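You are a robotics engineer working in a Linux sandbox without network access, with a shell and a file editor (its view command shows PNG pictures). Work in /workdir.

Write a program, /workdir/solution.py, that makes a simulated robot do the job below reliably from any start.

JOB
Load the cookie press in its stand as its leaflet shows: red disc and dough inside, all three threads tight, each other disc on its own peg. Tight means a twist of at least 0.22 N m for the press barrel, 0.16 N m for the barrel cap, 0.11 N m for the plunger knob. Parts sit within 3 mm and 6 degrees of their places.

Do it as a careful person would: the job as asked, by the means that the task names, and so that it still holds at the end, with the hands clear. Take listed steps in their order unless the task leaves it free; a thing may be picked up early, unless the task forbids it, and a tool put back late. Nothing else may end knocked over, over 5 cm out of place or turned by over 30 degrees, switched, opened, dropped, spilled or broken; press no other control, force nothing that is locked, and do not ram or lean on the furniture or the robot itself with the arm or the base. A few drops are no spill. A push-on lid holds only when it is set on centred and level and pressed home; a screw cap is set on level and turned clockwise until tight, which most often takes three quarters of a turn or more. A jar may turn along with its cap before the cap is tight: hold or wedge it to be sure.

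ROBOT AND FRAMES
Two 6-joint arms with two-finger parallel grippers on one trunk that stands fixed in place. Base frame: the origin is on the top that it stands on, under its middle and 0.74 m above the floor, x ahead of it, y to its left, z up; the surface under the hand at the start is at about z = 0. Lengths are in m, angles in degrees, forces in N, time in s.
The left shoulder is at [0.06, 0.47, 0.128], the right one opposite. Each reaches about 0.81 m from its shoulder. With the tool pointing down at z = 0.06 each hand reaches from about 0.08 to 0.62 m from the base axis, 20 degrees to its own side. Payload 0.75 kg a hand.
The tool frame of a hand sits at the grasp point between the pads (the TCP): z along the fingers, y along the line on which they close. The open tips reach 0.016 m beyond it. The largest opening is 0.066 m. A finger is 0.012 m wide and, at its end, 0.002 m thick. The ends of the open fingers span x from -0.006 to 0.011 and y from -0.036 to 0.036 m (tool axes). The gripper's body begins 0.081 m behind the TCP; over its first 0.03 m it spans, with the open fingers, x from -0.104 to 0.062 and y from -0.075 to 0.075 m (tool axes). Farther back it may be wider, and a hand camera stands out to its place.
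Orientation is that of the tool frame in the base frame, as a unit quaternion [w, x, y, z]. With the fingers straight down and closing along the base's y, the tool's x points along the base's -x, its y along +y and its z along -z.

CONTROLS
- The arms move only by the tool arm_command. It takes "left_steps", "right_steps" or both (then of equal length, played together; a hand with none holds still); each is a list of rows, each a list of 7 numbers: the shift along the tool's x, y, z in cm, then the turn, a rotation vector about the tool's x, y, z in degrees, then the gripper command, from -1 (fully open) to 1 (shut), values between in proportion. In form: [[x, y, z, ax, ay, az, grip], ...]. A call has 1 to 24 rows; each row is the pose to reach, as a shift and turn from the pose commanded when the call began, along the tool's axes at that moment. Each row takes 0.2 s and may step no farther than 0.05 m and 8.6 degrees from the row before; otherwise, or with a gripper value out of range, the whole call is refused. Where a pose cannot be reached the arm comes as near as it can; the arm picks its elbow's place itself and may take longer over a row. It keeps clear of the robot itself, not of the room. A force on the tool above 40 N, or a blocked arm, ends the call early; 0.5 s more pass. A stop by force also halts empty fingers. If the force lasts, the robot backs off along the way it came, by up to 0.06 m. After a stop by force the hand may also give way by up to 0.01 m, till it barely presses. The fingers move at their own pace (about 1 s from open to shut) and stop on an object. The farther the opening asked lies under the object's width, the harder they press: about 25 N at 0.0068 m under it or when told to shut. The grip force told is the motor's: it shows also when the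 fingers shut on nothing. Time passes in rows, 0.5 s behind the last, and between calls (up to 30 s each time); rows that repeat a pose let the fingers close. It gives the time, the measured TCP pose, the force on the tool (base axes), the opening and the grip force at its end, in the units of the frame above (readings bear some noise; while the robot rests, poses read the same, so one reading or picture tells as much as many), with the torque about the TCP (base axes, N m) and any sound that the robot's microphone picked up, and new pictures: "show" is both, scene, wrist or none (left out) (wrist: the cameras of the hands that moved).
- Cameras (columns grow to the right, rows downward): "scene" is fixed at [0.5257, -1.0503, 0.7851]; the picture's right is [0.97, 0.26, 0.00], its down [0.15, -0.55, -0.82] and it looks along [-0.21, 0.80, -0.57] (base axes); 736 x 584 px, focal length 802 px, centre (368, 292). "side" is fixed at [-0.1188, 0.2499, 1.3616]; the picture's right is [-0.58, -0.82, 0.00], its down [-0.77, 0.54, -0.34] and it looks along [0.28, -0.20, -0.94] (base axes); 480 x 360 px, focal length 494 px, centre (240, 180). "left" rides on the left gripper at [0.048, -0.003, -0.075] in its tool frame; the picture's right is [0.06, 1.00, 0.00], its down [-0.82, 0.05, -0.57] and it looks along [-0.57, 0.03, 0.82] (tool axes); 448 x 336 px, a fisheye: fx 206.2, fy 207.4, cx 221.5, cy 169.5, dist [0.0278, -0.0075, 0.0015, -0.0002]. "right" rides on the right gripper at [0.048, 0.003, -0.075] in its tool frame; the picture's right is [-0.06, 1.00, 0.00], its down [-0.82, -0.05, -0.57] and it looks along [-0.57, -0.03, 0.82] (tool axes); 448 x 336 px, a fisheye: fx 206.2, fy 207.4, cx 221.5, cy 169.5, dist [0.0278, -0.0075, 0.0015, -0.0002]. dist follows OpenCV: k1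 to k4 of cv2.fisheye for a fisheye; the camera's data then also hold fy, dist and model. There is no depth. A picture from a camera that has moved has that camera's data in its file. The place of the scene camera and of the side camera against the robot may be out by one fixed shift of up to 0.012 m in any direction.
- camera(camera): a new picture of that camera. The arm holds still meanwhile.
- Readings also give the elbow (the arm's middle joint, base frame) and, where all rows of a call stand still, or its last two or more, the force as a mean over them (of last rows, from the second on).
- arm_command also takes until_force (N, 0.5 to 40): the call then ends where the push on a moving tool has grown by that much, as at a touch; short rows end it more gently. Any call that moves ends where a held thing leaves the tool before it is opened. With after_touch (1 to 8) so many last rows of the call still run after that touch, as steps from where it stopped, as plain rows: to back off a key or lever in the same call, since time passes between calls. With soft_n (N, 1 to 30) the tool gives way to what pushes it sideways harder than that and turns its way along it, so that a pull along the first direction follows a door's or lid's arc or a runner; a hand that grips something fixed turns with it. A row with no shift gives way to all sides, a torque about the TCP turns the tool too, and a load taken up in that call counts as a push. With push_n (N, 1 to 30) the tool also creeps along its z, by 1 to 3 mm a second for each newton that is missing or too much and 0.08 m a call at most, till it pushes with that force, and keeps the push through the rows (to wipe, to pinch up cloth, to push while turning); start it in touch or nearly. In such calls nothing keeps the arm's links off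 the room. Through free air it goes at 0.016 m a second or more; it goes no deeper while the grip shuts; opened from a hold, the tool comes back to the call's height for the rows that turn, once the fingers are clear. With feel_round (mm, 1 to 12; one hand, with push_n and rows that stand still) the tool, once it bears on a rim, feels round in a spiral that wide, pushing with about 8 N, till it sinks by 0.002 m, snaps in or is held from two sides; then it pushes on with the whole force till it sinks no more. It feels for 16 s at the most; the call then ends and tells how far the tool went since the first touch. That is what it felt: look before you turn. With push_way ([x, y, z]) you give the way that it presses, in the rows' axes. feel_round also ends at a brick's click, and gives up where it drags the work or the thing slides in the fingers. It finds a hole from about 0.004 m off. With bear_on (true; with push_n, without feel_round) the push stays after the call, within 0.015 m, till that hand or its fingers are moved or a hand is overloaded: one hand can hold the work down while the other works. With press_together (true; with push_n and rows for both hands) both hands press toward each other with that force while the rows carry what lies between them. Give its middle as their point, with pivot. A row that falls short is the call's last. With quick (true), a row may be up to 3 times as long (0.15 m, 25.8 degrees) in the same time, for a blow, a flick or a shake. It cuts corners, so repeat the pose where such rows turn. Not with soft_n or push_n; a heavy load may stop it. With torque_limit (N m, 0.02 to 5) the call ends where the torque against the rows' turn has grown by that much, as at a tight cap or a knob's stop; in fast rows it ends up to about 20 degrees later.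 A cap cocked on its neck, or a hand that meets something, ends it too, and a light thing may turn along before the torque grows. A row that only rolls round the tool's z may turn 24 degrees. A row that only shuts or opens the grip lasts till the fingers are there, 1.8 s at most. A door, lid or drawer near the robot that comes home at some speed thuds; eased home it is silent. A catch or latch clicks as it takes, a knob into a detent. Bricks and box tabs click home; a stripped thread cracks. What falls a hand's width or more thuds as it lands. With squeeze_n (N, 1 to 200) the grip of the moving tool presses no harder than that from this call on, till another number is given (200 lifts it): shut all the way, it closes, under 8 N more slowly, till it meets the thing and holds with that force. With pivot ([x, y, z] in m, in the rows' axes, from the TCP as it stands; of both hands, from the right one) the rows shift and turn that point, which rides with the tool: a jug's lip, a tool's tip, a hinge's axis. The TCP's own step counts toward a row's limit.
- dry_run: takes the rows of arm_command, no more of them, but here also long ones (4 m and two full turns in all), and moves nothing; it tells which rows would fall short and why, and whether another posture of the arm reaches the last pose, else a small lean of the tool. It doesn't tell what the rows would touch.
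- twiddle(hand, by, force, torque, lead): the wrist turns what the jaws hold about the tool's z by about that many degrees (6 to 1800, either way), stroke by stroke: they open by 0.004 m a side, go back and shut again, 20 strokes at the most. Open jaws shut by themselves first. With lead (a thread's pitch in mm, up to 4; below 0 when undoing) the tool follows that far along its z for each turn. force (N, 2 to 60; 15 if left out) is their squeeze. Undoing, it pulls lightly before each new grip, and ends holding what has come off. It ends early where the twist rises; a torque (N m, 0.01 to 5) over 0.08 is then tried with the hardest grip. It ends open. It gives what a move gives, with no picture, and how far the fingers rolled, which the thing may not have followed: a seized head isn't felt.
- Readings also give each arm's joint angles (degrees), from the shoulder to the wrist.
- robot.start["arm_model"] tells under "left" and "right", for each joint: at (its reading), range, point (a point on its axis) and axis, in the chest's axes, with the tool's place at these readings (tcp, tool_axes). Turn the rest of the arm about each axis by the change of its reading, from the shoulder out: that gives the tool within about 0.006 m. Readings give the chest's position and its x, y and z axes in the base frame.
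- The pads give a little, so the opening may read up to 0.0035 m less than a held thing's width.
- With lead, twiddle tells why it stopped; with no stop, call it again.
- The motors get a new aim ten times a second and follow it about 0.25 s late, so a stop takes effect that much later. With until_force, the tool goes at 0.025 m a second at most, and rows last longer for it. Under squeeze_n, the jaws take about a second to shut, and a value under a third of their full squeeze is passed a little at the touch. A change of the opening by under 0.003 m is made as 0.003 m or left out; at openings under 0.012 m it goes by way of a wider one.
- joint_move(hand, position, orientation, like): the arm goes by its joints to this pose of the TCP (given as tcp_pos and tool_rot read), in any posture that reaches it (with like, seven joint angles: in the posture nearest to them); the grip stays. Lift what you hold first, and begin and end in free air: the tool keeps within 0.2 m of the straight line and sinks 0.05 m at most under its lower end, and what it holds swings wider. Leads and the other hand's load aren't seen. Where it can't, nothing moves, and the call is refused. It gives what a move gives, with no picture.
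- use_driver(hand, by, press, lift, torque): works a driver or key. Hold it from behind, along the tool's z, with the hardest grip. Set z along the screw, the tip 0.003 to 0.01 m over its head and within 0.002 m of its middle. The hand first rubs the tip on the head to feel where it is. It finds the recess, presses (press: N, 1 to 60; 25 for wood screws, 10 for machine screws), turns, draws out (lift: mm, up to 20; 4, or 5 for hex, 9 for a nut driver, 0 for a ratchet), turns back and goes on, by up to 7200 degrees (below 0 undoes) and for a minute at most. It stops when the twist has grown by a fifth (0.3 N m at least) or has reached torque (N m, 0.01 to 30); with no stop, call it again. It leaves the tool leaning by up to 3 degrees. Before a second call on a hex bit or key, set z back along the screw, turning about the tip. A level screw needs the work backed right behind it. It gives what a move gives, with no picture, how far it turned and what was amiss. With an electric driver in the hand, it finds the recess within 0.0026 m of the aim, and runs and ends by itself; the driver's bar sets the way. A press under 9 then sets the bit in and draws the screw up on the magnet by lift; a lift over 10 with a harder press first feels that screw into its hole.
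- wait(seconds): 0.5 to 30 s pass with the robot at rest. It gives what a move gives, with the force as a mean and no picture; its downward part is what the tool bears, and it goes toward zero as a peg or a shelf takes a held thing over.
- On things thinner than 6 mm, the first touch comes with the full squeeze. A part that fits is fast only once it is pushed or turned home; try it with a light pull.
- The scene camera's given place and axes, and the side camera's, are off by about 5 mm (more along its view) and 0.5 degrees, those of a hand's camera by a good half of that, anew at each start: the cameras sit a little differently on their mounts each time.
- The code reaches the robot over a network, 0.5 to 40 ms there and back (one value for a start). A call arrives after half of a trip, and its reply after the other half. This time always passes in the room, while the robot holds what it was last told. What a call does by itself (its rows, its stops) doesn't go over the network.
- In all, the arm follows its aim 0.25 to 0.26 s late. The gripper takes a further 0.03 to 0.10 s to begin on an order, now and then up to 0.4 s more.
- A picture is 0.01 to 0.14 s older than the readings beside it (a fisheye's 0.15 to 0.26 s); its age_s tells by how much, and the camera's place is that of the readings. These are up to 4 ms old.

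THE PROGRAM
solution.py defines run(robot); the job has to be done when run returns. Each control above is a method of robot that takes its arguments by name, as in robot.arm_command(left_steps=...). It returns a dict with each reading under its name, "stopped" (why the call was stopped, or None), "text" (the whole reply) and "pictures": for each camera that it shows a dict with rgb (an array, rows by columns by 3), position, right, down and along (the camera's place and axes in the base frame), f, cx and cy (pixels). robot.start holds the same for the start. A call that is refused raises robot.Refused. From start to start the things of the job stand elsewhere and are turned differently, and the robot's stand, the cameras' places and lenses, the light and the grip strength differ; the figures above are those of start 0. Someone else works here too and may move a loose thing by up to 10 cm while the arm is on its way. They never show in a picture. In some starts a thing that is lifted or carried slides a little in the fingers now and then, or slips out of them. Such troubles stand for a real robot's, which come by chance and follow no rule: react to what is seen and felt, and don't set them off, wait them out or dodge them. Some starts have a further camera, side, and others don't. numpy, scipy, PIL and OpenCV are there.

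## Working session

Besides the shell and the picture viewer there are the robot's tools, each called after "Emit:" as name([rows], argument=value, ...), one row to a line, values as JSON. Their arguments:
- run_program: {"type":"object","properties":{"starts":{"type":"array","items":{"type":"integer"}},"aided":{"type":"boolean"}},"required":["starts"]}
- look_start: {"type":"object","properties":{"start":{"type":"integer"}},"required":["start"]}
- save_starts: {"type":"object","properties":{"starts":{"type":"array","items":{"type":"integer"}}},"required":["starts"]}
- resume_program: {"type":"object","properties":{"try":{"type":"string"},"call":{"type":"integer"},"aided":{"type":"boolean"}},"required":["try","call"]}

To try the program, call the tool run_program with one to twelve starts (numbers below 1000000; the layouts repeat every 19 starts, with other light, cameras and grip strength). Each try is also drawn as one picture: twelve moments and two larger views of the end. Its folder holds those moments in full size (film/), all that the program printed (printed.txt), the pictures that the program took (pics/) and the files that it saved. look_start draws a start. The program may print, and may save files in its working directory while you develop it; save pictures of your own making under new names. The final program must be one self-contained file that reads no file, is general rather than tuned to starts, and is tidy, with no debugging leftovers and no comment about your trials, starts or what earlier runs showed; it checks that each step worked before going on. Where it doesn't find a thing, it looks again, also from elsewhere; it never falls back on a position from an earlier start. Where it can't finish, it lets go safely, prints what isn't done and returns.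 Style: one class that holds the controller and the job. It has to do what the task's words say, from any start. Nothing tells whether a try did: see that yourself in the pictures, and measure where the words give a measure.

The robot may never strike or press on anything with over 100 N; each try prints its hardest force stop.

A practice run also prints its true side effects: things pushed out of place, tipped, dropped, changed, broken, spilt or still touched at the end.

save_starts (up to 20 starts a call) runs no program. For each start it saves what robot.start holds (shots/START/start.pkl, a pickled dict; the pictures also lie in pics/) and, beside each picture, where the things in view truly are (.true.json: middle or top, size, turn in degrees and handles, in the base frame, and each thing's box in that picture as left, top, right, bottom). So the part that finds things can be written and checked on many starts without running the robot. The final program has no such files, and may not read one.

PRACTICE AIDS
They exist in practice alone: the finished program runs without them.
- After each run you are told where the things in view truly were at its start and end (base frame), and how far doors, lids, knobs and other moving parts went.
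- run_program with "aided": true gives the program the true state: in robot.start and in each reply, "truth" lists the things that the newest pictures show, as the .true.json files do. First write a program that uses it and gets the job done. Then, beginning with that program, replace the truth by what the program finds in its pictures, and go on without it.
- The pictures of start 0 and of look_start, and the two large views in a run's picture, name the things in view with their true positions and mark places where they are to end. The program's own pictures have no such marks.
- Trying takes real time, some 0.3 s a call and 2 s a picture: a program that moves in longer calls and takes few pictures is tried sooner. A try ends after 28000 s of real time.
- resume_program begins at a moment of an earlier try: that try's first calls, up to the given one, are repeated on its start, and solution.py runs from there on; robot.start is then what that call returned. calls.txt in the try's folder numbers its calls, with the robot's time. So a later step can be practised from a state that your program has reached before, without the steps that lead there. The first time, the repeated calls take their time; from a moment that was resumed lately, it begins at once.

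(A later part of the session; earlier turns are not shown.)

```bash
cd /workdir; cat src/a_head.py src/b_vision.py
```

```text
"""Load the cookie press as its leaflet shows.

The leaflet's order is: nose ring into the stand, red disc into the ring, barrel, dough,
plunger, cap, knob, and last the blue, green and yellow discs onto their pegs.

The arms' readings are some degrees off, so each arm first calibrates itself on the stand,
whose shape is known. Parts are then found and measured with the hand cameras. Lengths are
in metres and angles in radians; poses are 4 x 4 matrices in the base frame.
"""
from contextlib import suppress
from itertools import product
from types import SimpleNamespace

import cv2
import numpy as np
from scipy.optimize import least_squares
from scipy.spatial.transform import Rotation

DEG = np.pi / 180
UP = np.array([0.0, 0.0, 1.0])

# The arm: its six joints among the seven that are read, and its gripper.
JOINTS = [0, 1, 3, 4, 5, 6]
OPENING = 0.066
PAD = np.array([0.004, 0, 0.010])
TURNING_PAD = np.array([0.001, 0, 0.010])
CAMERA = np.array([0.048, 0, -0.075])
LEAST_BEND = 9 * DEG
# How far each joint rests from its aim after a falling and after a rising move: with no load,
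# and for each metre of the lever on which the arm's weight acts.
BARE_LAG = np.array([[0.2, 0.2, 0.55, 0.2, 0.3, 0.25], [-0.2, -0.28, -0.03, -0.25, -0.18, -0.25]]) * DEG
LOAD_LAG = np.array([[0, 4.3, 1.7, 3.5, 3.8, 0], [0, 1.5, 0, 3.5, 0.4, 0]]) * DEG
# Spheres (x, y, z, radius) in the tool frame; a finger's y counts from its pad.
FINGER_SPHERES = np.array([[4, 2, 10, 4], [2, 7, -8, 9], [0, 13, -28, 16], [8, 17, -50, 20], [-14, 17, -55, 18]]) / 1e3
BODY_SPHERES = np.array([[-6, y, -98, 28] for y in (-50, -25, 0, 25, 50)] + [
    [49, 0, -78, 15], [-85, 0, -112, 31], [-48, 0, -125, 25], [0, 0, -145, 40], [0, 0, -195, 40]]) / 1e3
FINGER_OUTLINE = np.array([[9, 0, 15], [-1, 0, 15], [-27, 7, -52], [-32, 8, -75], [-32, 90, -80], [20, 90, -80],
                           [25, 32, -57], [27, 26, -44], [19.5, 25, -37.5]]) / 1e3
MAST_SPHERES = np.array([[0, 0, 20, 55], [0, 0, 70, 45]] + [[-0.3 * z, 0, 90 + z, 28] for z in range(20, 420, 30)]) / 1e3

# The stand, with x from its well to its end peg.
STAND_HALF = np.array([0.115, 0.065])
STAND_TOP = 0.0273
WELL_X, WELL_RADIUS = -0.068, 0.032
BOSS_RADIUS, BOSS_TOP, PEG_TOP = 0.014, 0.0378, 0.055
PEGS = {"blue": (0.012, 0.032), "green": (0.012, -0.032), "yellow": (0.076, 0.0)}

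# The parts, in the leaflet's order. A part's frame sits in the middle of its foot, with z along
# its axis. The pads take it at `grip`, where it is `width` wide, and part to `opening` to let go.
# Over the table, its foot meets what receives it at `rim`, has entered below `inside`, is let go
# at `release` and rests at `seat`.
PARTS = {name: SimpleNamespace(receiver=receiver, **dict(zip(
    ("radius", "height", "grip", "width", "opening", "rim", "inside", "release", "seat"), np.array(sizes) / 1e3)))
    for name, receiver, *sizes in (
        ("ring", "stand", 31, 20, 14, 62, 66, 28, 25.5, 22, 22),
        ("red", "ring", 26, 6, 9, 52, 58, 42, 44, 44, 25),
        ("barrel", "ring", 26.5, 100, 65, 53, 66, 42, 39, 36, 36),
        ("dough", "barrel", 21.5, 60, 52, 41, 56, 131, 125, 96, 31),
        ("plunger", "barrel", 23, 90, 68, 12, 40, 131, 125, 91, 91),
        ("cap", "barrel", 31, 17, 9, 62, 66, 131, 128, 124, 124),
        ("knob", "plunger", 20, 31, 21, 40, 56, 181, 181.5, 177, 177),
        ("blue", "stand", 26, 6, 5, 52, 58, 55, 49, 38, 38),
        ("green", "stand", 26, 6, 5, 52, 58, 55, 49, 38, 38),
        ("yellow", "stand", 26, 6, 5, 52, 58, 55, 49, 38, 38))}
# The turned parts' outlines, as radius and height in mm from foot to top.
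PROFILES = {
    "ring": [(30.8, 0), (30.8, 19.6)],
    "barrel": [(26.5, 0), (26.5, 100)],
    "dough": [(18, 0), (21.2, 2.5), (21.3, 57.5), (18, 60)],
    "plunger": [(23, 0), (23, 7), (5.8, 7.5), (5.8, 75.5), (3.6, 77.5), (3.6, 88.5), (2.6, 89.6)],
    "cap": [(30.4, 0), (30.4, 16), (29.6, 17)],
    "knob": [(10.4, 0), (10.5, 9), (18.4, 14), (19.9, 24), (15.8, 29.8)],
    **{name: [(25.2, 0), (25.9, 1), (25.9, 5), (25.2, 6)] for name in ("red", *PEGS)}}
# How a part enters a close fit: its lean, and how far its low edge first keeps off the wall and then dips past the rim.
EASING = {"ring": (12 * DEG, 0.003, 0.0045), "barrel": (12 * DEG, 0.005, 0.009),
          "plunger": (8 * DEG, 0.003, 0.006), "cap": (8 * DEG, 0.003, 0.006)}
# The angles, in degrees, by which a part that has fallen may be tipped.
TIPPED = {"ring": (90, 180), "barrel": (0,), "dough": (90,), "plunger": (103,), "cap": (92, 180), "knob": (60, 180)}
SAUCER_FLOOR, DRAINER_TOP = 0.004, 0.013
DOUGH_SQUEEZE = 4
# The cap's foot is at this height when its hole meets the tip of the plunger's rod.
ROD_ENTRY = 0.167

# While one hand turns a part by `grip` till a mean of its wrist's `readings` is `torque`, which allows for
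# the joints' friction, the other keeps `base` from turning along, at `height`. Tight, the part rests at `seat`.
THREADS = {
    "barrel": SimpleNamespace(grip=0.085, turns=1.5, seat=0.031, torque=0.36, readings=2, base="ring", height=0.039,
                              pad=PAD, leans=(45, 55, 65)),
    "cap": SimpleNamespace(grip=0.009, turns=1.5, seat=0.119, torque=0.3, readings=3, base="barrel", height=0.085,
                           pad=PAD, leans=(70, 78, 85)),
    "knob": SimpleNamespace(grip=0.021, turns=6.0, seat=0.170, torque=0.055, readings=8, base="plunger", height=0.152,
                            pad=PAD - 0.004 * UP, leans=(85, -85))}
RUNNING_TORQUE = 0.33
KNOB_PUSH = 20

# How far a first guess may be off, as three shifts and three turns: for the stand, for a part that lies loose, seen from afar
# or from near, one that has fallen, one that sits in the stand, one just put there that is upright, cocked or leaning, and
# one between the pads (tool axes).
STANDING = (0.01, 0.01, 0.0004, 0.003, 0.003, 0.05)
AFAR = (0.005, 0.005, 1e-4, 1e-4, 1e-4, 0.1)
NEAR = (0.005, 0.005, 0.001, 1e-4, 1e-4, 0.1)
FALLEN = (0.008, 0.008, 0.008, 0.2, 0.2, 0.2)
SEATED = (0.003, 0.003, 0.0007, 0.01, 0.01, 1e-4)
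UPRIGHT = (0.001, 0.001, 0.004, 0.005, 0.005, 1e-4)
COCKED = (0.001, 0.001, 0.004, 0.06, 0.06, 1e-4)
LEANING = (0.003, 0.003, 0.002, 0.06, 0.06, 1e-4)
GRIPPED = (0.002, 0.0005, 0.002, 0.01, 0.08, 0.01)

# The leaflet leans away from the robot; its frame sits in the middle of its foot.
LEAFLET_HALF_WIDTH, LEAFLET_DEPTH, LEAFLET_HEIGHT = 0.21, 0.193, 0.265

# The parts of the table on which things are looked for: least and greatest x and y.
TABLE = np.array([[-0.04, -0.46], [0.66, 0.52]])
LEAFLET_AREA = np.array([[0.33, -0.22], [0.65, 0.22]])
# The table stands in a corner: how far ahead and to the left the arms may go.
ROOM = (0.73, 0.59)

ATTEMPTS = 8


class Trouble(Exception):
    """A step did not go as planned."""


# ---------------------------------------------------------------- geometry

def pose(position=(0, 0, 0), rotation=None):
    result = np.eye(4)
    result[:3, 3] = position
    if rotation is not None:
        result[:3, :3] = rotation
    return result


def turn(vector):
    """Rotation matrix of a rotation vector."""
    return cv2.Rodrigues(np.asarray(vector, float))[0]


def turn_y(angle):
    c, s = np.cos(angle), np.sin(angle)
    return np.array([[c, 0, s], [0, 1, 0], [-s, 0, c]])


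def turn_z(angle):
    c, s = np.cos(angle), np.sin(angle)
    return np.array([[c, -s, 0], [s, c, 0], [0, 0, 1]])


def nudge(x):
    """Pose of a shift x[:3] and a rotation vector x[3:]."""
    return pose(x[:3], turn(x[3:]))


def as_nudge(frame):
    return np.r_[frame[:3, 3], Rotation.from_matrix(frame[:3, :3]).as_rotvec()]


def inverse(frame):
    return pose(-frame[:3, :3].T @ frame[:3, 3], frame[:3, :3].T)


def apply(frame, points):
    return np.asarray(points) @ frame[:3, :3].T + frame[:3, 3]


def shifted(frame, shift):
    return pose(frame[:3, 3] + shift, frame[:3, :3])


def heading(vector):
    return np.arctan2(vector[1], vector[0])


def length(vector):
    return np.linalg.norm(vector, axis=-1)


def wrapped(angle):
    return (angle + np.pi) % (2 * np.pi) - np.pi


def pointing(yaw, pitch=0.0):
    """Tool axes with the fingers down, leaning by `pitch` toward the heading `yaw`."""
    return turn_z(yaw) @ turn_y(np.pi - pitch)


def grasp_frame(height, lean, pad=PAD):
    """A part's frame in the tool frame, when the pads hold it at `height` and lean from its axis."""
    axes = pointing(0, lean)
    return inverse(pose(height * UP - axes @ pad, axes))


def on_table(x, y, yaw=0.0, z=0.0):
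    return pose((x, y, z), turn_z(yaw))


def about(point, vector):
    """The motion that turns everything about a point by a rotation vector."""
    return pose(point, turn(vector)) @ pose(-point)


def middle(name, frame):
    return apply(frame, PARTS[name].height / 2 * UP)


def tilt(frame):
    return np.arccos(np.clip(frame[2, 2], -1, 1))


END_FOR_END = pose(PARTS["barrel"].height * UP, turn_y(np.pi))


def resting(name, angle=0.0, z=0.0):
    """A part's pose with its middle over the origin, tipped by `angle` and with its lowest point at the height `z`."""
    axes = turn_y(angle)
    return pose((-axes[0, 2] * PARTS[name].height / 2, 0, z - (hull_points(name) @ axes[2]).min()), axes)


def resting_poses(name, fallen=False):
    """The ways in which a loose part may rest over the origin, each with the headings that look different."""
    angles = [90 if name == "barrel" else 0, *TIPPED.get(name, ()) * fallen]
    trays = [SAUCER_FLOOR] if name == "dough" else [DRAINER_TOP] if name == "red" or name in PEGS else []
    yaws = np.arange(0, 180 if name in ("barrel", "dough") else 360, 7.5 if PARTS[name].height > 0.05 else 15) * DEG
    return [(resting(name, angle * DEG, z), yaws if angle % 180 else (0,))
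            for z, angle in product(trays + [0] + [STAND_TOP] * fallen, angles)]


def top(name, frame):
    return apply(frame, hull_points(name))[:, 2].max()


def is_tipped(name, frame):
    """Whether a part has to be stood up first; the barrel can be taken as it lies."""
    return name != "barrel" and tilt(frame) > 45 * DEG


# ---------------------------------------------------------------- cameras

def project(view, points):
    """Pixels of points in a fisheye picture."""
    local = (points - view.pose[:3, 3]) @ view.pose[:3, :3]
    radius = np.hypot(local[..., 0], local[..., 1]) + 1e-12
    angle = np.arctan2(radius, local[..., 2])
    bent = angle * np.polyval(view.lens, np.minimum(angle, 1.6) ** 2)
    return view.centre + view.focal * local[..., :2] * (bent / radius)[..., None]


def sample(image, pixels):
    """Bilinear samples of an image at a two-dimensional array of pixels; zero outside it."""
    pixels = pixels.astype(np.float32)
    return cv2.remap(image, pixels[..., 0], pixels[..., 1], cv2.INTER_LINEAR)


def blurred(image, sigma):
    return cv2.GaussianBlur(image, (0, 0), sigma)


def open_pixels(view, tool, gap):
    """One where the picture shows the room, zero on the fingers and outside the lens's circle."""
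    rows, columns = view.rgb.shape[:2]
    mask = np.zeros((rows, columns), np.uint8)
    cv2.circle(mask, tuple(int(c) for c in view.centre), int(1.1 * view.focal[0]), 1, -1)
    corners = FINGER_OUTLINE + (0, gap / 2, 0)
    outline = np.linspace(corners, np.roll(corners, -1, 0), 8, axis=1).reshape(-1, 3)
    for side in (-1, 1):
        cv2.fillPoly(mask, [project(view, apply(tool, outline * (1, side, 1))).round().astype(np.int32)], 0)
    return cv2.erode(mask, np.ones((2 * view.margin + 1,) * 2, np.uint8)).astype(np.float32)


def balanced(rgb, free):
    """The picture with its greys made neutral."""
    rgb = rgb.astype(np.float32)
    pixels = rgb[::3, ::3][free[::3, ::3] > 0]
    greys = pixels[(np.ptp(pixels, axis=1) < 0.2 * pixels.max(1)) & (pixels.max(1) < 245) & (pixels.min(1) > 50)]
    if len(greys) < 200:
        return rgb
    tint = np.median(greys / greys.mean(1, keepdims=True), axis=0)
    return (rgb / tint).astype(np.float32)


def channel(view, name):
    """An image that is bright where the picture has the named colour; for "any", the picture itself."""
    r, g, b = view.rgb[..., 0], view.rgb[..., 1], view.rgb[..., 2]
    return {"light": lambda: (r + g + b) / 3, "dark": lambda: -(r + g + b) / 3, "wood": lambda: r - b,
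            "red": lambda: r - 1.5 * g + 0.5 * b, "green": lambda: g - np.maximum(r, b), "blue": lambda: b - g,
            "yellow": lambda: np.minimum(r, g) - b, "steel": lambda: b, "any": lambda: view.rgb}[name]()


def hide(view, points):
    """The same view with the outline of some points masked."""
    hull = cv2.convexHull(project(view, points).round().astype(np.int32))
    cover = cv2.dilate(cv2.fillConvexPoly(np.zeros_like(view.free), hull, 1), np.ones((5, 5)))
    return SimpleNamespace(**{**vars(view), "free": view.free * (1 - cover)})


def hull_points(name):
    """Points that enclose a part."""
    return np.vstack([circle(radius, z, None, count=16).points for radius, z in np.array(PROFILES[name]) / 1e3])


def tint(view, colour, frame, radius):
    """How strongly a level circle has a colour, in the median."""
    pixels = project(view, apply(frame, circle(radius, 0, None, count=24).points))[None]
    return np.median(sample(channel(view, colour), pixels) / (sample(channel(view, "light"), pixels) + 10))


# ---------------------------------------------------------------- fitting shapes to edges
# A shape is a function from the eye's place in its own frame to the curves that show from
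# there. A curve runs so that its colour lies on the left, seen from the eye.

def curve(points, tangents, colour, weight=1.0):
    return SimpleNamespace(points=points, tangents=tangents, colour=colour, weight=weight)


def line(start, end, colour, weight=1.0, spacing=0.005):
    start, end = np.array(start, float), np.array(end, float)
    count = max(2, int(length(end - start) / spacing))
    points = start + (np.arange(count)[:, None] + 0.5) / count * (end - start)
    return curve(points, np.tile(end - start, (count, 1)), colour, weight)


def circle(radius, z, colour, inside=True, weight=1.0, centre=(0, 0), shown=None, count=60):
    """A circle seen from above, with its colour inside or outside; `shown` picks points by place and outward way."""
    angles = np.arange(count) * 2 * np.pi / count
    outward = np.c_[np.cos(angles), np.sin(angles), np.zeros(count)]
    points = radius * outward + (*centre, z)
    keep = shown(points, outward) if shown else slice(None)
    return curve(points[keep], np.cross(UP, outward)[keep] * (1 if inside else -1), colour, weight)


def outline(eye, profile, colour, weight=1.0):
    """The outline of a solid turned about z; its profile (radius, z in mm) runs from foot to top."""
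    profile = np.array([(0, profile[0][1]), *profile, (0, profile[-1][1])]) / 1e3
    normals = np.diff(profile, axis=0)[:, ::-1] * (1, -1)

    def facing(points, outward, k):
        return ((eye - points) * (normals[k, 0] * outward + normals[k, 1] * UP)).sum(1) > 0

    curves = [circle(*profile[k], colour, upper, weight, count=int(16 + 1600 * profile[k, 0]),
                     shown=lambda p, o: (facing(p, o, k) == upper) & (facing(p, o, k - 1) != upper))
              for k in range(1, len(profile) - 1) for upper in (True, False)]
    for low, high, normal in zip(profile[1:-2], profile[2:-1], normals[1:-1]):
        cosine = (low[0] - normal[1] / normal[0] * (eye[2] - low[1])) / (length(eye[:2]) + 1e-9)
        for side in (1, -1) if abs(cosine) < 1 else ():
            outward = turn_z(heading(eye) + side * np.arccos(cosine))[:, 0]
            ends = [radius * outward + z * UP for radius, z in (low, high)]
            curves.append(line(*ends[::side], colour, weight, 0.004))
    heights = np.linspace(0, profile[-1, 1], 30)
    radii = np.interp(heights, *profile[1:-1, ::-1].T, left=0)
    for each in curves:
        rays = (eye - each.points)[:, None]
        crossings = each.points[:, None] + rays * ((heights - each.points[:, 2:]) / (rays[..., 2] + 1e-9))[..., None]
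        bare = (length(crossings[..., :2]) > radii - 1e-4).all(1)
        each.points, each.tangents = each.points[bare], each.tangents[bare]
    return curves


def stand_shape(eye):
    corners = np.c_[STAND_HALF * [(-1, -1), (1, -1), (1, 1), (-1, 1)], np.full(4, STAND_TOP)]
    curves = []
    for start, end in zip(corners, np.roll(corners, -1, 0)):
        facing = (eye - start) @ np.cross(end - start, UP) / length(end - start) / length(eye)
        if not 0 < facing < 0.15:
            curves.append(line(start, end, "wood"))
        if facing > 0.15:
            curves.append(line(start * (1, 1, 0), end * (1, 1, 0), "wood", 0.2))
    curves.append(circle(WELL_RADIUS, STAND_TOP, "light", inside=False, centre=(WELL_X, 0), count=48))
    return curves + [circle(BOSS_RADIUS, BOSS_TOP, "light", weight=0.5, centre=peg, count=20) for peg in PEGS.values()]


def part_shape(name):
    """The edges by which a part is known."""
    def near(points, outward, eye):
        return ((eye - points) * outward).sum(1) > 0.3 * length(eye - points)

    def ring(eye):
        def past_rim(points, _):
            return length((points + (eye - points) * 0.0175 / (eye[2] - 0.0025))[:, :2]) < 0.026

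        return [circle(0.0305, 0.019, "steel"), circle(0.0275, 0.019, "steel", inside=False),
                circle(0.0207, 0.0025, "any", inside=False, shown=past_rim)]

    def barrel(eye):
        bands = product((0.018, 0.082), (-1, 1))
        if length(eye[:2]) < 0.3 * length(eye):
            return [circle(0.026 + 0.0012 * way, z, "dark", way > 0, count=30) for z, way in bands]
        return [circle(0.0265, z + 0.0017 * way, "dark", way < 0, shown=lambda p, o: near(p, o, eye)) for z, way in bands]

    def plunger(eye):
        return outline(eye, PROFILES["plunger"], "any") + [circle(0.0036, 0.0775, "any", shown=lambda p, o: near(p, o, eye), count=24)]

    def cap(eye):
        return outline(eye, PROFILES["cap"], "red") + [circle(0.0065, 0.017, "red", inside=False, count=16)]

    colour = {"dough": "wood", "knob": "dark"}.get(name, name)
    return {"ring": ring, "barrel": barrel, "plunger": plunger, "cap": cap}.get(name, lambda eye: outline(eye, PROFILES[name], colour))


def fallen_shape(name):
    """The edges by which a part is known whichever way up it lies. Ring and cap are cups with a hole in their floor."""
    if name not in ("ring", "cap"):
        return part_shape(name)
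    colour, hole, mouth, floor, back = ("any", 0.0207, 0.0195, 0.0025, 0) if name == "ring" else ("red", 0.0065, 0, 0.013, 0.017)

    def cup(eye):
        def past_rim(points, _):
            return length((points + (eye - points) * (mouth - floor) / (eye[2] - floor))[:, :2]) < 0.026

        curves, side = outline(eye, PROFILES[name], colour), (eye[2] - back) / (mouth - back)
        if side > 2:
            curves.append(circle(hole, floor, colour, inside=eye[2] < floor, weight=3, shown=past_rim, count=40))
        if side < -1:
            curves.append(circle(hole, back, colour, inside=eye[2] < back, weight=3, count=40))
        return curves

    return cup


def rod_shape(eye):
    """The sides of the plunger's rod, where they show against the cap."""
    return [curve(each.points, -each.tangents, "red") for each in outline(eye, [(5.8, 51), (5.8, 75.5)], "red")[-2:]]


def held_dough_shape(way, gap):
    """The dough between the pads: flattened to `gap` along a unit vector, and shaded by the hand."""
    share = max(0.99 - gap / (2 * PARTS["dough"].radius), 0)
    return lambda eye: [curve(each.points - share * np.outer(each.points @ way, way), each.tangents, each.colour)
                        for each in outline(eye, PROFILES["dough"], "any")]


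def find_edges(view, shape, frame, reach):
    """For each point of a shape: the strongest edge within `reach` pixels across its curve."""
    steps = np.arange(-reach - 1, reach + 1.01, 0.5)
    images, found = {}, [(np.zeros((0, 3)), np.zeros((0, 2)), np.zeros((0, 2)), np.zeros(0), np.zeros(0))]
    for each in shape(apply(inverse(frame), view.pose[:3, 3])):
        if not len(each.points):
            continue
        if each.colour not in images:
            images[each.colour] = blurred(channel(view, each.colour), max(0.5, reach / 10))
        pixels = project(view, apply(frame, each.points))
        along = project(view, apply(frame, each.points + 1e-4 * each.tangents)) - pixels
        along /= length(along)[:, None] + 1e-15
        across = along[:, ::-1] * (-1, 1)
        probes = pixels[:, None] + steps[:, None] * across[:, None]
        profile = sum(sample(images[each.colour], probes + k * along[:, None]) for k in (-1, 0, 1)) / 3
        slope = (profile[:, :-4] - profile[:, 4:]) / 2
        free = sample(view.free, probes)[:, 2:-2] > 0.99
        slope = (length(slope) / 2 if each.colour == "any" else slope) * free
        peak = np.argmax(slope * np.exp(-0.5 * (steps[2:-2] / reach) ** 2), axis=1)
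        inner = np.clip(peak, 1, slope.shape[1] - 2)
        before, top, after = (slope[np.arange(len(peak)), inner + k] for k in (-1, 0, 1))
        offset = steps[inner + 2] + np.clip(0.25 * (before - after) / np.minimum(before - 2 * top + after, -1e-6), -0.4, 0.4)
        visible = free[:, slope.shape[1] // 2] * each.weight
        strength = np.clip((top - 1.2) / 5, 0, 1) * (peak == inner) * (before > 0) * (after > 0)
        found.append((each.points, pixels + offset[:, None] * across, across, visible, strength))
    return [np.concatenate(column) for column in zip(*found)]


def fit(views, shape, frame, doubt, reaches=(8, 4, 2.5, 2.5), pivot=None):
    """Move a shape's pose till its curves lie on the pictures' edges.

    `doubt` is the spread of the first guess: three shifts and three turns in the frame `pivot`.
    `share` in the result is the part of the visible outline that fits.
    """
    pivot = pose(frame[:3, 3]) if pivot is None else pivot
    local = inverse(pivot) @ frame
    prior = 1 / np.asarray(doubt, float) ** 2
    x = np.zeros(6)
    for reach in reaches:
        edges = [(view, *find_edges(view, shape, pivot @ nudge(x) @ local, reach)) for view in views]
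        visible, strength = (np.concatenate([each[k] for each in edges]) for k in (4, 5))

        def misses(x):
            moved = pivot @ nudge(x) @ local
            return np.concatenate([((project(view, apply(moved, points)) - pixels) * across).sum(1)
                                   for view, points, pixels, across, _, _ in edges])

        miss = misses(x)
        slopes = np.stack([(misses(x + 1e-5 * e) - miss) / 1e-5 for e in np.eye(6)], axis=1)
        step = np.zeros(6)
        for scale in reach * np.array([0.8, 0.5, 0.3, 0.2, 0.2]):
            weights = visible * strength / (1 + ((miss + slopes @ step) / scale) ** 2) / (0.25 * reach) ** 2
            information = slopes.T @ (slopes * weights[:, None])
            step = -np.linalg.solve(information + np.diag(prior), slopes.T @ (weights * miss) + prior * x)
        x = x + step
    tolerance = 0.7 + 0.06 / min(length((view.pose - frame)[:3, 3]) for view in views)
    support = (visible * np.minimum(2 * strength, 1) * (np.abs(misses(x)) < tolerance)).sum()
    return SimpleNamespace(pose=pivot @ nudge(x) @ local, information=information, support=support,
                           share=support / max(visible.sum(), 1), visible=visible.sum())


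def leaning_barrels(view, frame):
    """Fits of a barrel that leans from `frame` to one side or another, with its ring on the well's edge."""
    centre = middle("barrel", frame)
    guesses = [about(centre, 10 * DEG * turn_z(yaw)[:, 0]) @ shifted(frame, 0.004 * UP) for yaw in np.arange(0, 360, 60) * DEG]
    return [fit([view], part_shape("barrel"), guess, LEANING, (10, 5, 2.5, 2.5), pose(centre)) for guess in guesses]


def best_supported(fits):
    return max(fits, key=lambda each: each.support)


def shows(name, seen):
    """Whether a fit is good enough to be the part; one of the barrel's two bands alone is not."""
    return seen.visible > 8 and seen.share > (0.65 if name == "barrel" else 0.45)


# ---------------------------------------------------------------- searching the table

def table_grid(cell, z, bounds=TABLE):
    x, y = np.meshgrid(*(np.arange(bounds[0][k], bounds[1][k], cell) for k in (0, 1)))
    return np.stack([x, y, np.full(x.shape, z)], axis=-1)


def kernel_grid(cell, radius):
    steps = np.arange(-int(radius / cell), int(radius / cell) + 1) * cell
    return np.meshgrid(steps, steps)


def matched(image, kernel):
    return cv2.filter2D(image.astype(np.float32), -1, kernel.astype(np.float32), borderType=cv2.BORDER_CONSTANT)


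def is_wood(rgb):
    r, g, b = rgb[..., 0], rgb[..., 1], rgb[..., 2]
    return (r - b > 0.3 * r + 4) & (g - b > 0.3 * (r - b)) & (g - b < 0.72 * (r - b))


def stand_guess(view):
    """The pose at which the stand's top covers the most wood in one picture, up to a half turn."""
    cell = 0.005
    grid = table_grid(cell, STAND_TOP)
    pixels = project(view, grid)
    wood = np.where(is_wood(sample(view.rgb, pixels)), 1.0, -1.0) * (sample(view.free, pixels) > 0.99)
    x, y = kernel_grid(cell, 0.16)
    best, guess = -np.inf, None
    for yaw in np.arange(0, 180, 4) * DEG:
        beyond = np.maximum(np.abs(x * np.cos(yaw) + y * np.sin(yaw)) - STAND_HALF[0],
                            np.abs(y * np.cos(yaw) - x * np.sin(yaw)) - STAND_HALF[1])
        score = matched(wood, (beyond < 0) - 0.7 * ((beyond > 0) & (beyond < 0.02)))
        if score.max() > best:
            best, guess = score.max(), on_table(*grid.reshape(-1, 3)[score.argmax(), :2], yaw)
    return guess
```

```bash
cd /workdir; cat src/b_vision2.py src/c_motion.py
```

```text
def leaflet_shape(eye):
    foot = np.array([[0, LEAFLET_HALF_WIDTH, 0], [0, -LEAFLET_HALF_WIDTH, 0]])
    rise = 0.2 * np.array([LEAFLET_DEPTH, 0, LEAFLET_HEIGHT])
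    return [line(foot[0], foot[1], "light", spacing=0.02), line(foot[0] + rise, foot[0], "light", spacing=0.012),
            line(foot[1], foot[1] + rise, "light", spacing=0.012)]


def likely_poses(views, shape, rest, yaws=(0,), bounds=TABLE, cell=0.002, count=4):
    """Where on the table the pictures agree best with a shape that rests in the pose `rest`, best first."""
    curves = shape(apply(inverse(rest), UP))
    marks = [(each.colour.replace("any", "light"), point, np.cross(UP, rest[:3, :3] @ tangent)) for each in curves
             for point, tangent in zip(apply(rest, each.points), each.tangents)]
    marks = [mark for mark in marks if length(mark[2]) > 1e-6]
    marks = marks[::1 + len(marks) // 36]
    border = int(max(length(point[:2]) for _, point, _ in marks) / cell) + 3
    padded = bounds + border * cell * np.array([[-1], [1]])
    grid = table_grid(cell, 0, padded)[border:-border, border:-border]
    rows, columns = grid.shape[:2]
    scores, weights = np.zeros((len(yaws), rows, columns), np.float32), np.full((rows, columns), 0.05, np.float32)

    def window(image, shift):
        column, row = np.round(shift[:2] / cell).astype(int) + border
        return image[row:row + rows, column:column + columns]

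    for view in views:
        planes = {}
        for colour, z in {(colour, round(point[2], 3)) for colour, point, _ in marks}:
            pixels = project(view, table_grid(cell, z, padded))
            image = sample(blurred(channel(view, colour), 0.6), pixels)
            planes[colour, z] = [cv2.Sobel(image, -1, *order, scale=1 / 8) * (sample(view.free, pixels) > 0.99)
                                 for order in ((1, 0), (0, 1))]
        weight = sample(view.free, project(view, grid + rest[2, 3] * UP)) * (0.3 / length(grid - view.pose[:3, 3])) ** 4
        weights += weight
        for score, yaw in zip(scores, yaws):
            total = np.zeros((rows, columns), np.float32)
            for colour, point, inward in marks:
                way = turn_z(yaw) @ inward / length(inward)
                along_x, along_y = (window(image, turn_z(yaw) @ point) for image in planes[colour, round(point[2], 3)])
                across = cv2.addWeighted(along_x, way[0], along_y, way[1], 0)
                along = cv2.addWeighted(along_x, way[1], along_y, -way[0], 0)
                total += np.clip((across - np.abs(along)) / 4, 0, 1)
            score += weight * cv2.dilate(total, np.ones((3, 3))) / len(marks)
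    scores /= weights
    poses = []
    for _ in range(count):
        turned, row, column = np.unravel_index(scores.argmax(), scores.shape)
        poses.append((scores.max(), on_table(*grid[row, column, :2], yaws[turned]) @ rest))
        scores[:, length(grid - grid[row, column]) < 0.02] = 0
    return poses


class CookiePressLoader:
    """Drives both arms through the job."""

    def __init__(self, robot):
        self.robot = robot
        self.arms = [self.describe_arm(name, robot.start) for name in ("left", "right")]
        self.reply = None
        self.note(robot.start)
        self.stand = None
        self.leaflet = None
        self.places = {}
        self.placed = []
        self.tight = []
        self.turns = dict.fromkeys(THREADS, 0.0)
        self.lost = set()
        self.trays = []
        self.rails = np.zeros(2)
        self.barrel_end_known = False

    # ------------------------------------------------------------ kinematics
    # Joint angles here are true ones: the readings plus the offsets that calibration finds.

    @staticmethod
    def describe_arm(name, start):
        model = start["arm_model"][name]
        points = np.array(model["point"])
        upper = points[3] - points[1]
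        side = np.sign(points[1][1])
        sign = np.where([1, 0, 0, 1, 0, 1], np.sign(model["axis"][0][2]), 1)
        return SimpleNamespace(
            name=name, side=side, sign=sign, shoulder=points[1] + np.round(start["chest position"], 3),
            upper=length(upper), crank=np.arccos(upper[2] / length(upper)) - model["at"][1] * DEG,
            fore=length(points[5] - points[3]), hand=length(model["tcp"] - points[5]),
            limits=np.sort(np.array(model["range"])[JOINTS] * DEG * sign[:, None], axis=1),
            offsets=np.zeros(6), mount=np.zeros(6), calibrated=False, learnt_lag=np.zeros((2, 6)),
            read=None, aim=None, gap=OPENING, grip=-1.0, held=None, grasp=None, view=None)

    @staticmethod
    def chain(arm, q):
        """The elbow, the wrist and the tool's pose."""
        swing = turn_z(q[0])
        elbow = arm.shoulder + arm.upper * (swing @ turn_y(q[1] + arm.crank))[:, 2]
        fore = swing @ turn_y(q[1] + q[2])
        wrist = elbow + arm.fore * fore[:, 2]
        axes = fore @ turn_z(q[3]) @ turn_y(q[4]) @ turn_z(q[5])
        return elbow, wrist, pose(wrist + arm.hand * axes[:, 2], axes)

    def forward(self, arm, q):
        return self.chain(arm, q)[2]

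    @staticmethod
    def reach(arm, bend=LEAST_BEND):
        return np.sqrt(arm.upper ** 2 + arm.fore ** 2 + 2 * arm.upper * arm.fore * np.cos(bend))

    @staticmethod
    def wrist_joints(arm, wrist):
        """The first three joint angles that put the wrist at a point within reach."""
        way = wrist - arm.shoulder
        bend = np.arccos(np.clip((way @ way - arm.upper ** 2 - arm.fore ** 2) / (2 * arm.upper * arm.fore), -1, 1))
        lean = np.arctan2(length(way[:2]), way[2]) - np.arctan2(arm.fore * np.sin(bend), arm.upper + arm.fore * np.cos(bend))
        return np.array([heading(way), lean - arm.crank, bend + arm.crank])

    def solve(self, arm, tool, near=None, bend=LEAST_BEND):
        """Joint angles for a tool pose, in the posture nearest to `near`; None if there are none."""
        wrist = tool[:3, 3] - arm.hand * tool[:3, 2]
        if length(wrist - arm.shoulder) > self.reach(arm, bend) + 1e-9:
            return None
        first = self.wrist_joints(arm, wrist)
        rest = (turn_z(first[0]) @ turn_y(first[1] + first[2])).T @ tool[:3, :3]
        roll, pitch, spin = heading(rest[:, 2]), np.arccos(np.clip(rest[2, 2], -1, 1)), np.arctan2(rest[2, 1], -rest[2, 0])
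        postures = [np.r_[first, roll, pitch, spin], np.r_[first, wrapped(roll + np.pi), -pitch, wrapped(spin + np.pi)]]
        near = np.zeros(6) if near is None else near
        q = min(postures, key=lambda each: abs(each[3] - near[3]))
        return q if (np.abs(q - arm.offsets - arm.limits.mean(1)) < np.ptp(arm.limits, axis=1) / 2 - 2 * DEG).all() else None

    def lag(self, arm, q):
        """How far weight and friction leave each joint from its aim, after a falling and a rising move."""
        def height(q):
            elbow, wrist, tool = self.chain(arm, q)
            return 0.3 * elbow[2] + 0.2 * wrist[2] + 0.5 * tool[2, 3]

        levers = np.array([height(q) - height(q + 1e-4 * e) for e in np.eye(6)]) / 1e-4
        return BARE_LAG + LOAD_LAG * levers + arm.learnt_lag

    def joints(self, arm):
        return arm.read + arm.offsets

    def tool(self, arm):
        return self.forward(arm, self.joints(arm))

    def other(self, arm):
        return self.arms[arm is self.arms[0]]

    # ------------------------------------------------------------ talking to the robot

    def note(self, reply):
        """Take in a reply's readings; the tool's position sharpens the rounded joint angles."""
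        self.reply = reply
        for arm in self.arms:
            q = np.array(reply[arm.name + "_joint angles"])[JOINTS] * DEG * arm.sign
            at = self.forward(arm, q)[:3, 3]
            slopes = np.stack([(self.forward(arm, q + 1e-5 * e)[:3, 3] - at) / 1e-5 for e in np.eye(6)], axis=1)
            arm.read = q + slopes.T @ np.linalg.solve(slopes @ slopes.T + 0.02 * np.eye(3), reply[arm.name + "_tcp_pos"] - at)
            arm.gap = reply[arm.name + "_finger_gap"]
            if arm.aim is None:
                arm.aim = arm.read - self.lag(arm, arm.read).mean(0)
        for arm in self.arms:
            if arm.held and arm.gap < 0.6 * PARTS[arm.held].width:
                name, arm.held = arm.held, None
                self.lose(name)
                raise Trouble(f"the {name} part slipped from the fingers")
            if arm.held:
                self.places[arm.held] = self.tool(arm) @ arm.grasp

    def lose(self, name):
        """Note that a part has to be looked for, first on the table under its last place."""
        self.lost.add(name)
        self.places[name] = on_table(*self.places[name][:2, 3])

    def send(self, arm, aims, **options):
        """Play joint aims, in the readings' terms, as rows. Returns why they ended early, or None."""
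        fine = [arm.aim]
        for q in aims:
            step = as_nudge(inverse(self.forward(arm, fine[-1])) @ self.forward(arm, q))
            fine.extend(np.linspace(fine[-1], q, 2 + int(max(length(step[:3]) / 0.04, length(step[3:]) / (7.5 * DEG))))[1:])
        for first in range(1, len(fine), 24):
            batch = fine[first:first + 24]
            origin = inverse(self.forward(arm, arm.aim))
            steps = [as_nudge(origin @ self.forward(arm, q)) for q in batch]
            rows = [[*(100 * step[:3]).tolist(), *(step[3:] / DEG).tolist(), arm.grip] for step in steps]
            reply = self.robot.arm_command(**{arm.name + "_steps": rows}, **options)
            ended = reply["stopped"] or ("out of reach" if "out of reach" in reply["text"] else None)
            arm.aim = None if ended else batch[-1]
            self.note(reply)
            if ended:
                return ended
        return None

    def follow(self, arm, path, free=True, **options):
        """Move through true joint angles, aiming each joint ahead by its friction.

        In free air the friction is learnt from where the joints come to rest.
        """
        aims, aim, at, rising = [], arm.aim, arm.read, np.full(6, -1)
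        for q in path:
            q = q - arm.offsets
            moves = np.abs(q - at) > np.array([0.025, 0.025, 0.04, 0.08, 0.06, 0.25]) * DEG
            rising = np.where(moves, q > at, rising)
            aim = np.where(moves, q - self.lag(arm, q)[rising, np.arange(6)], aim)
            at = np.where(moves, q, at)
            aims.append(aim)
        ended = self.send(arm, aims + aims[-1:], **options)
        if free and ended:
            raise Trouble(f"the {arm.name} arm was stopped: {ended}")
        if free:
            joints = np.flatnonzero(rising >= 0)
            arm.learnt_lag[rising[joints], joints] += 0.8 * (arm.read - at)[joints]
            arm.learnt_lag = np.clip(arm.learnt_lag, -1.5 * DEG, 1.5 * DEG)
        return ended

    def straight(self, arm, q, goal, step=0.02):
        """Joint angles along a straight line of the tool from `q` to a pose; None if out of reach.

        A wrist that is nearly stretched turns its joints fast, and needs finer steps.
        """
        start = self.forward(arm, q)
        way = as_nudge(inverse(start) @ goal)
        fewest = int(np.ceil(max(length(way[:3]) / step, length(way[3:]) / (5 * DEG), 1)))
        for count in (fewest, 4 * fewest):
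            path = [q]
            for k in range(1, count + 1):
                path.append(self.solve(arm, start @ nudge(way * k / count), path[-1], bend=0.5 * LEAST_BEND))
                if path[-1] is None or np.abs(path[-1] - path[-2]).max() > 25 * DEG:
                    break
            else:
                return path[1:]
        return None

    def glide(self, arm, goal, step=0.02, free=True):
        path = self.straight(arm, self.joints(arm), goal, step)
        if path is None:
            raise Trouble(f"the {arm.name} arm cannot reach {goal[:3, 3].round(3)}")
        return self.follow(arm, path, free)

    def miss(self, arm, goal, point=(0, 0, 0)):
        """Where a point that rides with the tool is, against where it would be at the goal."""
        return apply(self.tool(arm), point) - apply(goal, point)

    def settle(self, arm, goal, within=0.0007, point=(0, 0, 0), back=0.012 * UP):
        """Bring a point of the tool to rest at its goal; its height counts less.

        Small corrections make the joints stick and jump, so each new try backs off and comes in again.
        """
        for attempt in range(6):
            path = [self.joints(arm)]
            if attempt or (self.miss(arm, goal) @ back < 0.5 * back @ back):
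                path += self.straight(arm, path[0], shifted(goal, back)) or []
                path.append(path[-1])
            approach = self.straight(arm, path[-1], goal, 0.005)
            if approach is None:
                raise Trouble(f"the {arm.name} arm cannot reach {goal[:3, 3].round(3)}")
            self.follow(arm, path[1:] + approach)
            if length(self.miss(arm, goal, point) * (1, 1, 0.3)) < within * (1 + 0.15 * attempt):
                break

    def press(self, arm, depth):
        """Aim lower by `depth`, whatever the tool is touching."""
        q = self.joints(arm)
        lower = self.solve(arm, shifted(self.tool(arm), -depth * UP), q, bend=0)
        self.send(arm, [arm.aim + (0 if lower is None else lower - q)] * 2)

    def sink(self, arm, goal, step=0.005):
        """Go down to a pose, and press on a little if the tool stays high. Returns how high it stays."""
        if self.miss(arm, goal)[2] > 0.004:
            self.glide(arm, goal, step, free=False)
        for _ in range(3):
            if 0.001 < self.miss(arm, goal)[2] < 0.008:
                self.press(arm, min(self.miss(arm, goal)[2], 0.002))
        return self.miss(arm, goal)[2]

    def swing(self, arm, q, splits=2):
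        """Go to joint angles by the joints; this also tells exactly where the arm is aimed."""
        if q is None:
            raise Trouble(f"the {arm.name} arm's goal is out of its reach")
        arm.learnt_lag[:] = 0
        aim = q - arm.offsets - self.lag(arm, q)[(q > self.joints(arm)).astype(int), np.arange(6)]
        tool = self.forward(arm, aim)
        try:
            reply = self.robot.joint_move(
                hand=arm.name, position=tool[:3, 3].tolist(),
                orientation=np.roll(Rotation.from_matrix(tool[:3, :3]).as_quat(), 1).tolist(),
                like=np.insert(aim * arm.sign / DEG, 2, 0).tolist())
        except self.robot.Refused:
            if splits:
                for stop in ((self.joints(arm) + q) / 2, q):
                    self.swing(arm, stop, splits - 1)
            else:
                self.follow(arm, [q])
            return
        arm.aim = None
        self.note(reply)
        if reply["stopped"] or np.abs(self.joints(arm) - q).max() > 20 * DEG:
            raise Trouble(f"the {arm.name} arm did not arrive: {reply['stopped']}")
        arm.aim = aim

    def set_fingers(self, arm, gap, squeeze=200):
        arm.grip = float(np.clip(1 - 2 * gap / OPENING, -1, 1))
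        return self.send(arm, [arm.aim] * 4, squeeze_n=squeeze)

    # ------------------------------------------------------------ keeping clear

    def spheres(self, arm, q, gap=None):
        """Spheres that cover the arm, the hand and what it holds."""
        elbow, wrist, tool = self.chain(arm, q)
        finger = FINGER_SPHERES + (0, (arm.gap if gap is None else gap) / 2, 0, 0)
        local = [BODY_SPHERES, np.stack([finger, finger * (1, -1, 1, 1)], axis=1).reshape(-1, 4)]
        if arm.held:
            part = PARTS[arm.held]
            heights = np.linspace(0.008, part.height - 0.008, 1 + int(part.height / 0.025))
            rim = circle(part.radius - 0.008, 0, None, count=8).points
            points = apply(arm.grasp, (rim + heights[:, None, None] * UP).reshape(-1, 3))
            local.append(np.c_[points, np.full(len(points), 0.009)])
        local = np.vstack(local)
        corner = arm.shoulder + arm.upper * (turn_z(q[0]) @ turn_y(q[1]))[:, 2]
        return np.vstack([np.r_[corner, 0.02], np.c_[np.linspace(elbow, wrist, 8)[:-1], np.full(7, 0.04)],
                          np.c_[apply(tool, local[:, :3]), local[:, 3]]])

    def clearance(self, arm, path, ignore=(), gap=None, landing=False):
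        """For each posture of a path, the least distance of the arm from the room and the robot.

        When `landing`, the fingertips and what they hold may come down to the table or the stand.
        """
        own = np.array([self.spheres(arm, q, gap) for q in path])
        excused = 0.02 * landing * (own[..., 3] < 0.01)
        points, other = own[..., :3], self.other(arm)

        def from_box(frame, half, top):
            local = apply(inverse(frame), points)
            return length(np.maximum(np.abs(local) - (*half, top), 0))

        def from_post(centre, radius, top):
            return np.hypot(np.maximum(length(points[..., :2] - centre[:2]) - radius, 0), np.maximum(points[..., 2] - top, 0))

        rooms = [points[..., 2] + excused, ROOM[0] - points[..., 0], ROOM[1] - points[..., 1]]
        for each in self.arms:
            rooms += [from_post(each.shoulder, 0.105, 0.015), from_post(each.shoulder, 0.07, 0.15)]
        balls = MAST_SPHERES if "arm" in ignore else np.vstack([MAST_SPHERES, self.spheres(other, self.joints(other))])
        rooms.append((length(points[:, :, None] - balls[:, :3]) - balls[:, 3]).min(-1))
        ahead, aside, up = np.moveaxis(apply(inverse(on_table(0.42, 0) if self.leaflet is None else self.leaflet), points), -1, 0)
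        before = (up * LEAFLET_DEPTH - ahead * LEAFLET_HEIGHT) / np.hypot(LEAFLET_DEPTH, LEAFLET_HEIGHT)
        beside = 0 if self.leaflet is None else np.maximum(np.abs(aside) - LEAFLET_HALF_WIDTH, 0)
        rooms.append(np.hypot(np.maximum(np.maximum(before, up - LEAFLET_HEIGHT), 0), beside))
        rooms.append(np.maximum(points[..., 1] - TABLE[0, 1] + 0.04, points[..., 2] - 0.16))
        if not self.places:
            rooms.append(points[..., 2] - 0.09)
        if self.stand is not None and "stand" not in ignore:
            rooms.append(from_box(self.stand, STAND_HALF, STAND_TOP) + excused)
            rooms += [from_post(apply(self.stand, (*peg, 0)), BOSS_RADIUS, PEG_TOP)
                      for name, peg in PEGS.items() if name not in ignore]
        for name, frame in self.places.items():
            if name not in ignore and name != arm.held:
                part = PARTS[name]
                local = apply(inverse(frame), points)
                beyond = np.abs(local[..., 2] - part.height / 2) - part.height / 2
                rooms.append(np.hypot(np.maximum(length(local[..., :2]) - part.radius, 0), np.maximum(beyond, 0)))
        return (np.min(rooms, axis=0) - own[..., 3]).min(1)

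    def raised(self, arm, q, rise, tuck=0.0):
        """A posture with the wrist higher by `rise`, and drawn in by `tuck` (below 0: out) or as far as that needs."""
        way = self.chain(arm, q)[1] - arm.shoulder + rise * UP
        out = min(length(way[:2]) - tuck, np.sqrt(max(self.reach(arm) ** 2 - way[2] ** 2, 0)))
        first = self.wrist_joints(arm, arm.shoulder + turn_z(q[0]) @ (max(out, 0.15), 0, way[2]))
        pitch = q[4] + (q[1] + q[2] - first[1] - first[2]) * np.cos(q[3])
        return np.r_[first, q[3], np.clip(pitch, *(arm.limits[4] + (6 * DEG, -6 * DEG))), q[5]]

    def travel(self, arm, goal, margin=0.025):
        """Go to a posture: up, across and down, as low as keeps clear of everything.

        Loose parts may have been moved, so a long way leads over the tallest of them.
        """
        if goal is None:
            raise Trouble(f"the {arm.name} arm's goal is out of its reach")
        start = self.joints(arm)
        first, last = (self.forward(arm, q)[:3, 3] for q in (start, goal))
        heights = first[2], last[2]
        tops = [frame[2, 3] + PARTS[name].height * frame[2, 2] + 0.03 * np.sin(tilt(frame)) + 0.015
                for name, frame in self.places.items() if name != arm.held and not self.on_stand(frame)]
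        floor = max(tops, default=0) if length((last - first)[:2]) > 0.05 else 0
        ends = np.minimum(self.clearance(arm, [start, goal]) - 0.004, margin)
        best, route = -np.inf, None
        for tuck, level in [(t, z) for t in (0, 0.08, -0.05) for z in (0.0, 0.09, 0.13, 0.17, 0.21, 0.25, 0.3, 0.35)]:
            up, down = ([self.raised(arm, q, max(level - z, 0) * share, tuck * share ** (2 if tuck > 0 else 1))
                         for share in np.linspace(0, 1, 2 + int((max(level - z, 0) + 2 * abs(tuck)) / 0.025))]
                        for q, z in zip((start, goal), heights))
            across = np.linspace(up[-1], down[-1], 3 + int(length(up[-1] - down[-1]) / (4 * DEG)))
            travelled = np.array([self.forward(arm, q)[:3, 3] for q in across])
            wanted = np.minimum(np.minimum(ends[0] + 0.3 * length(travelled - first), ends[1] + 0.3 * length(travelled - last)), margin)
            lowest = min((self.spheres(arm, q) @ (0, 0, 1, -1)).min() for q in across)
            spare = min((self.clearance(arm, across) - wanted).min(), self.clearance(arm, up).min() - ends[0],
                        self.clearance(arm, down).min() - ends[1], 0.1 * (lowest - floor))
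            if spare > best:
                best, route = spare, (up, down)
            if spare >= 0:
                break
        if best < -0.6 * margin:
            raise Trouble(f"the {arm.name} arm has no clear way")
        up, down = route
        if np.abs(up[-1] - start).max() > DEG:
            self.follow(arm, up[1:])
        parts = 1 + int(abs(down[-1][0] - up[-1][0]) / (60 * DEG))
        for q in np.linspace(up[-1], down[-1], parts + 1)[1:]:
            self.swing(arm, q)
        if np.abs(down[-1] - goal).max() > DEG:
            self.follow(arm, down[-2::-1])

    def park(self, arm):
        """Draw an arm back to its own side of the table."""
        q = self.solve(arm, pose(arm.shoulder + (0.22, -0.06 * arm.side, 0.14), pointing(-15 * DEG * arm.side)))
        if np.abs(q - self.joints(arm)).max() > 5 * DEG:
            self.travel(arm, q)
```

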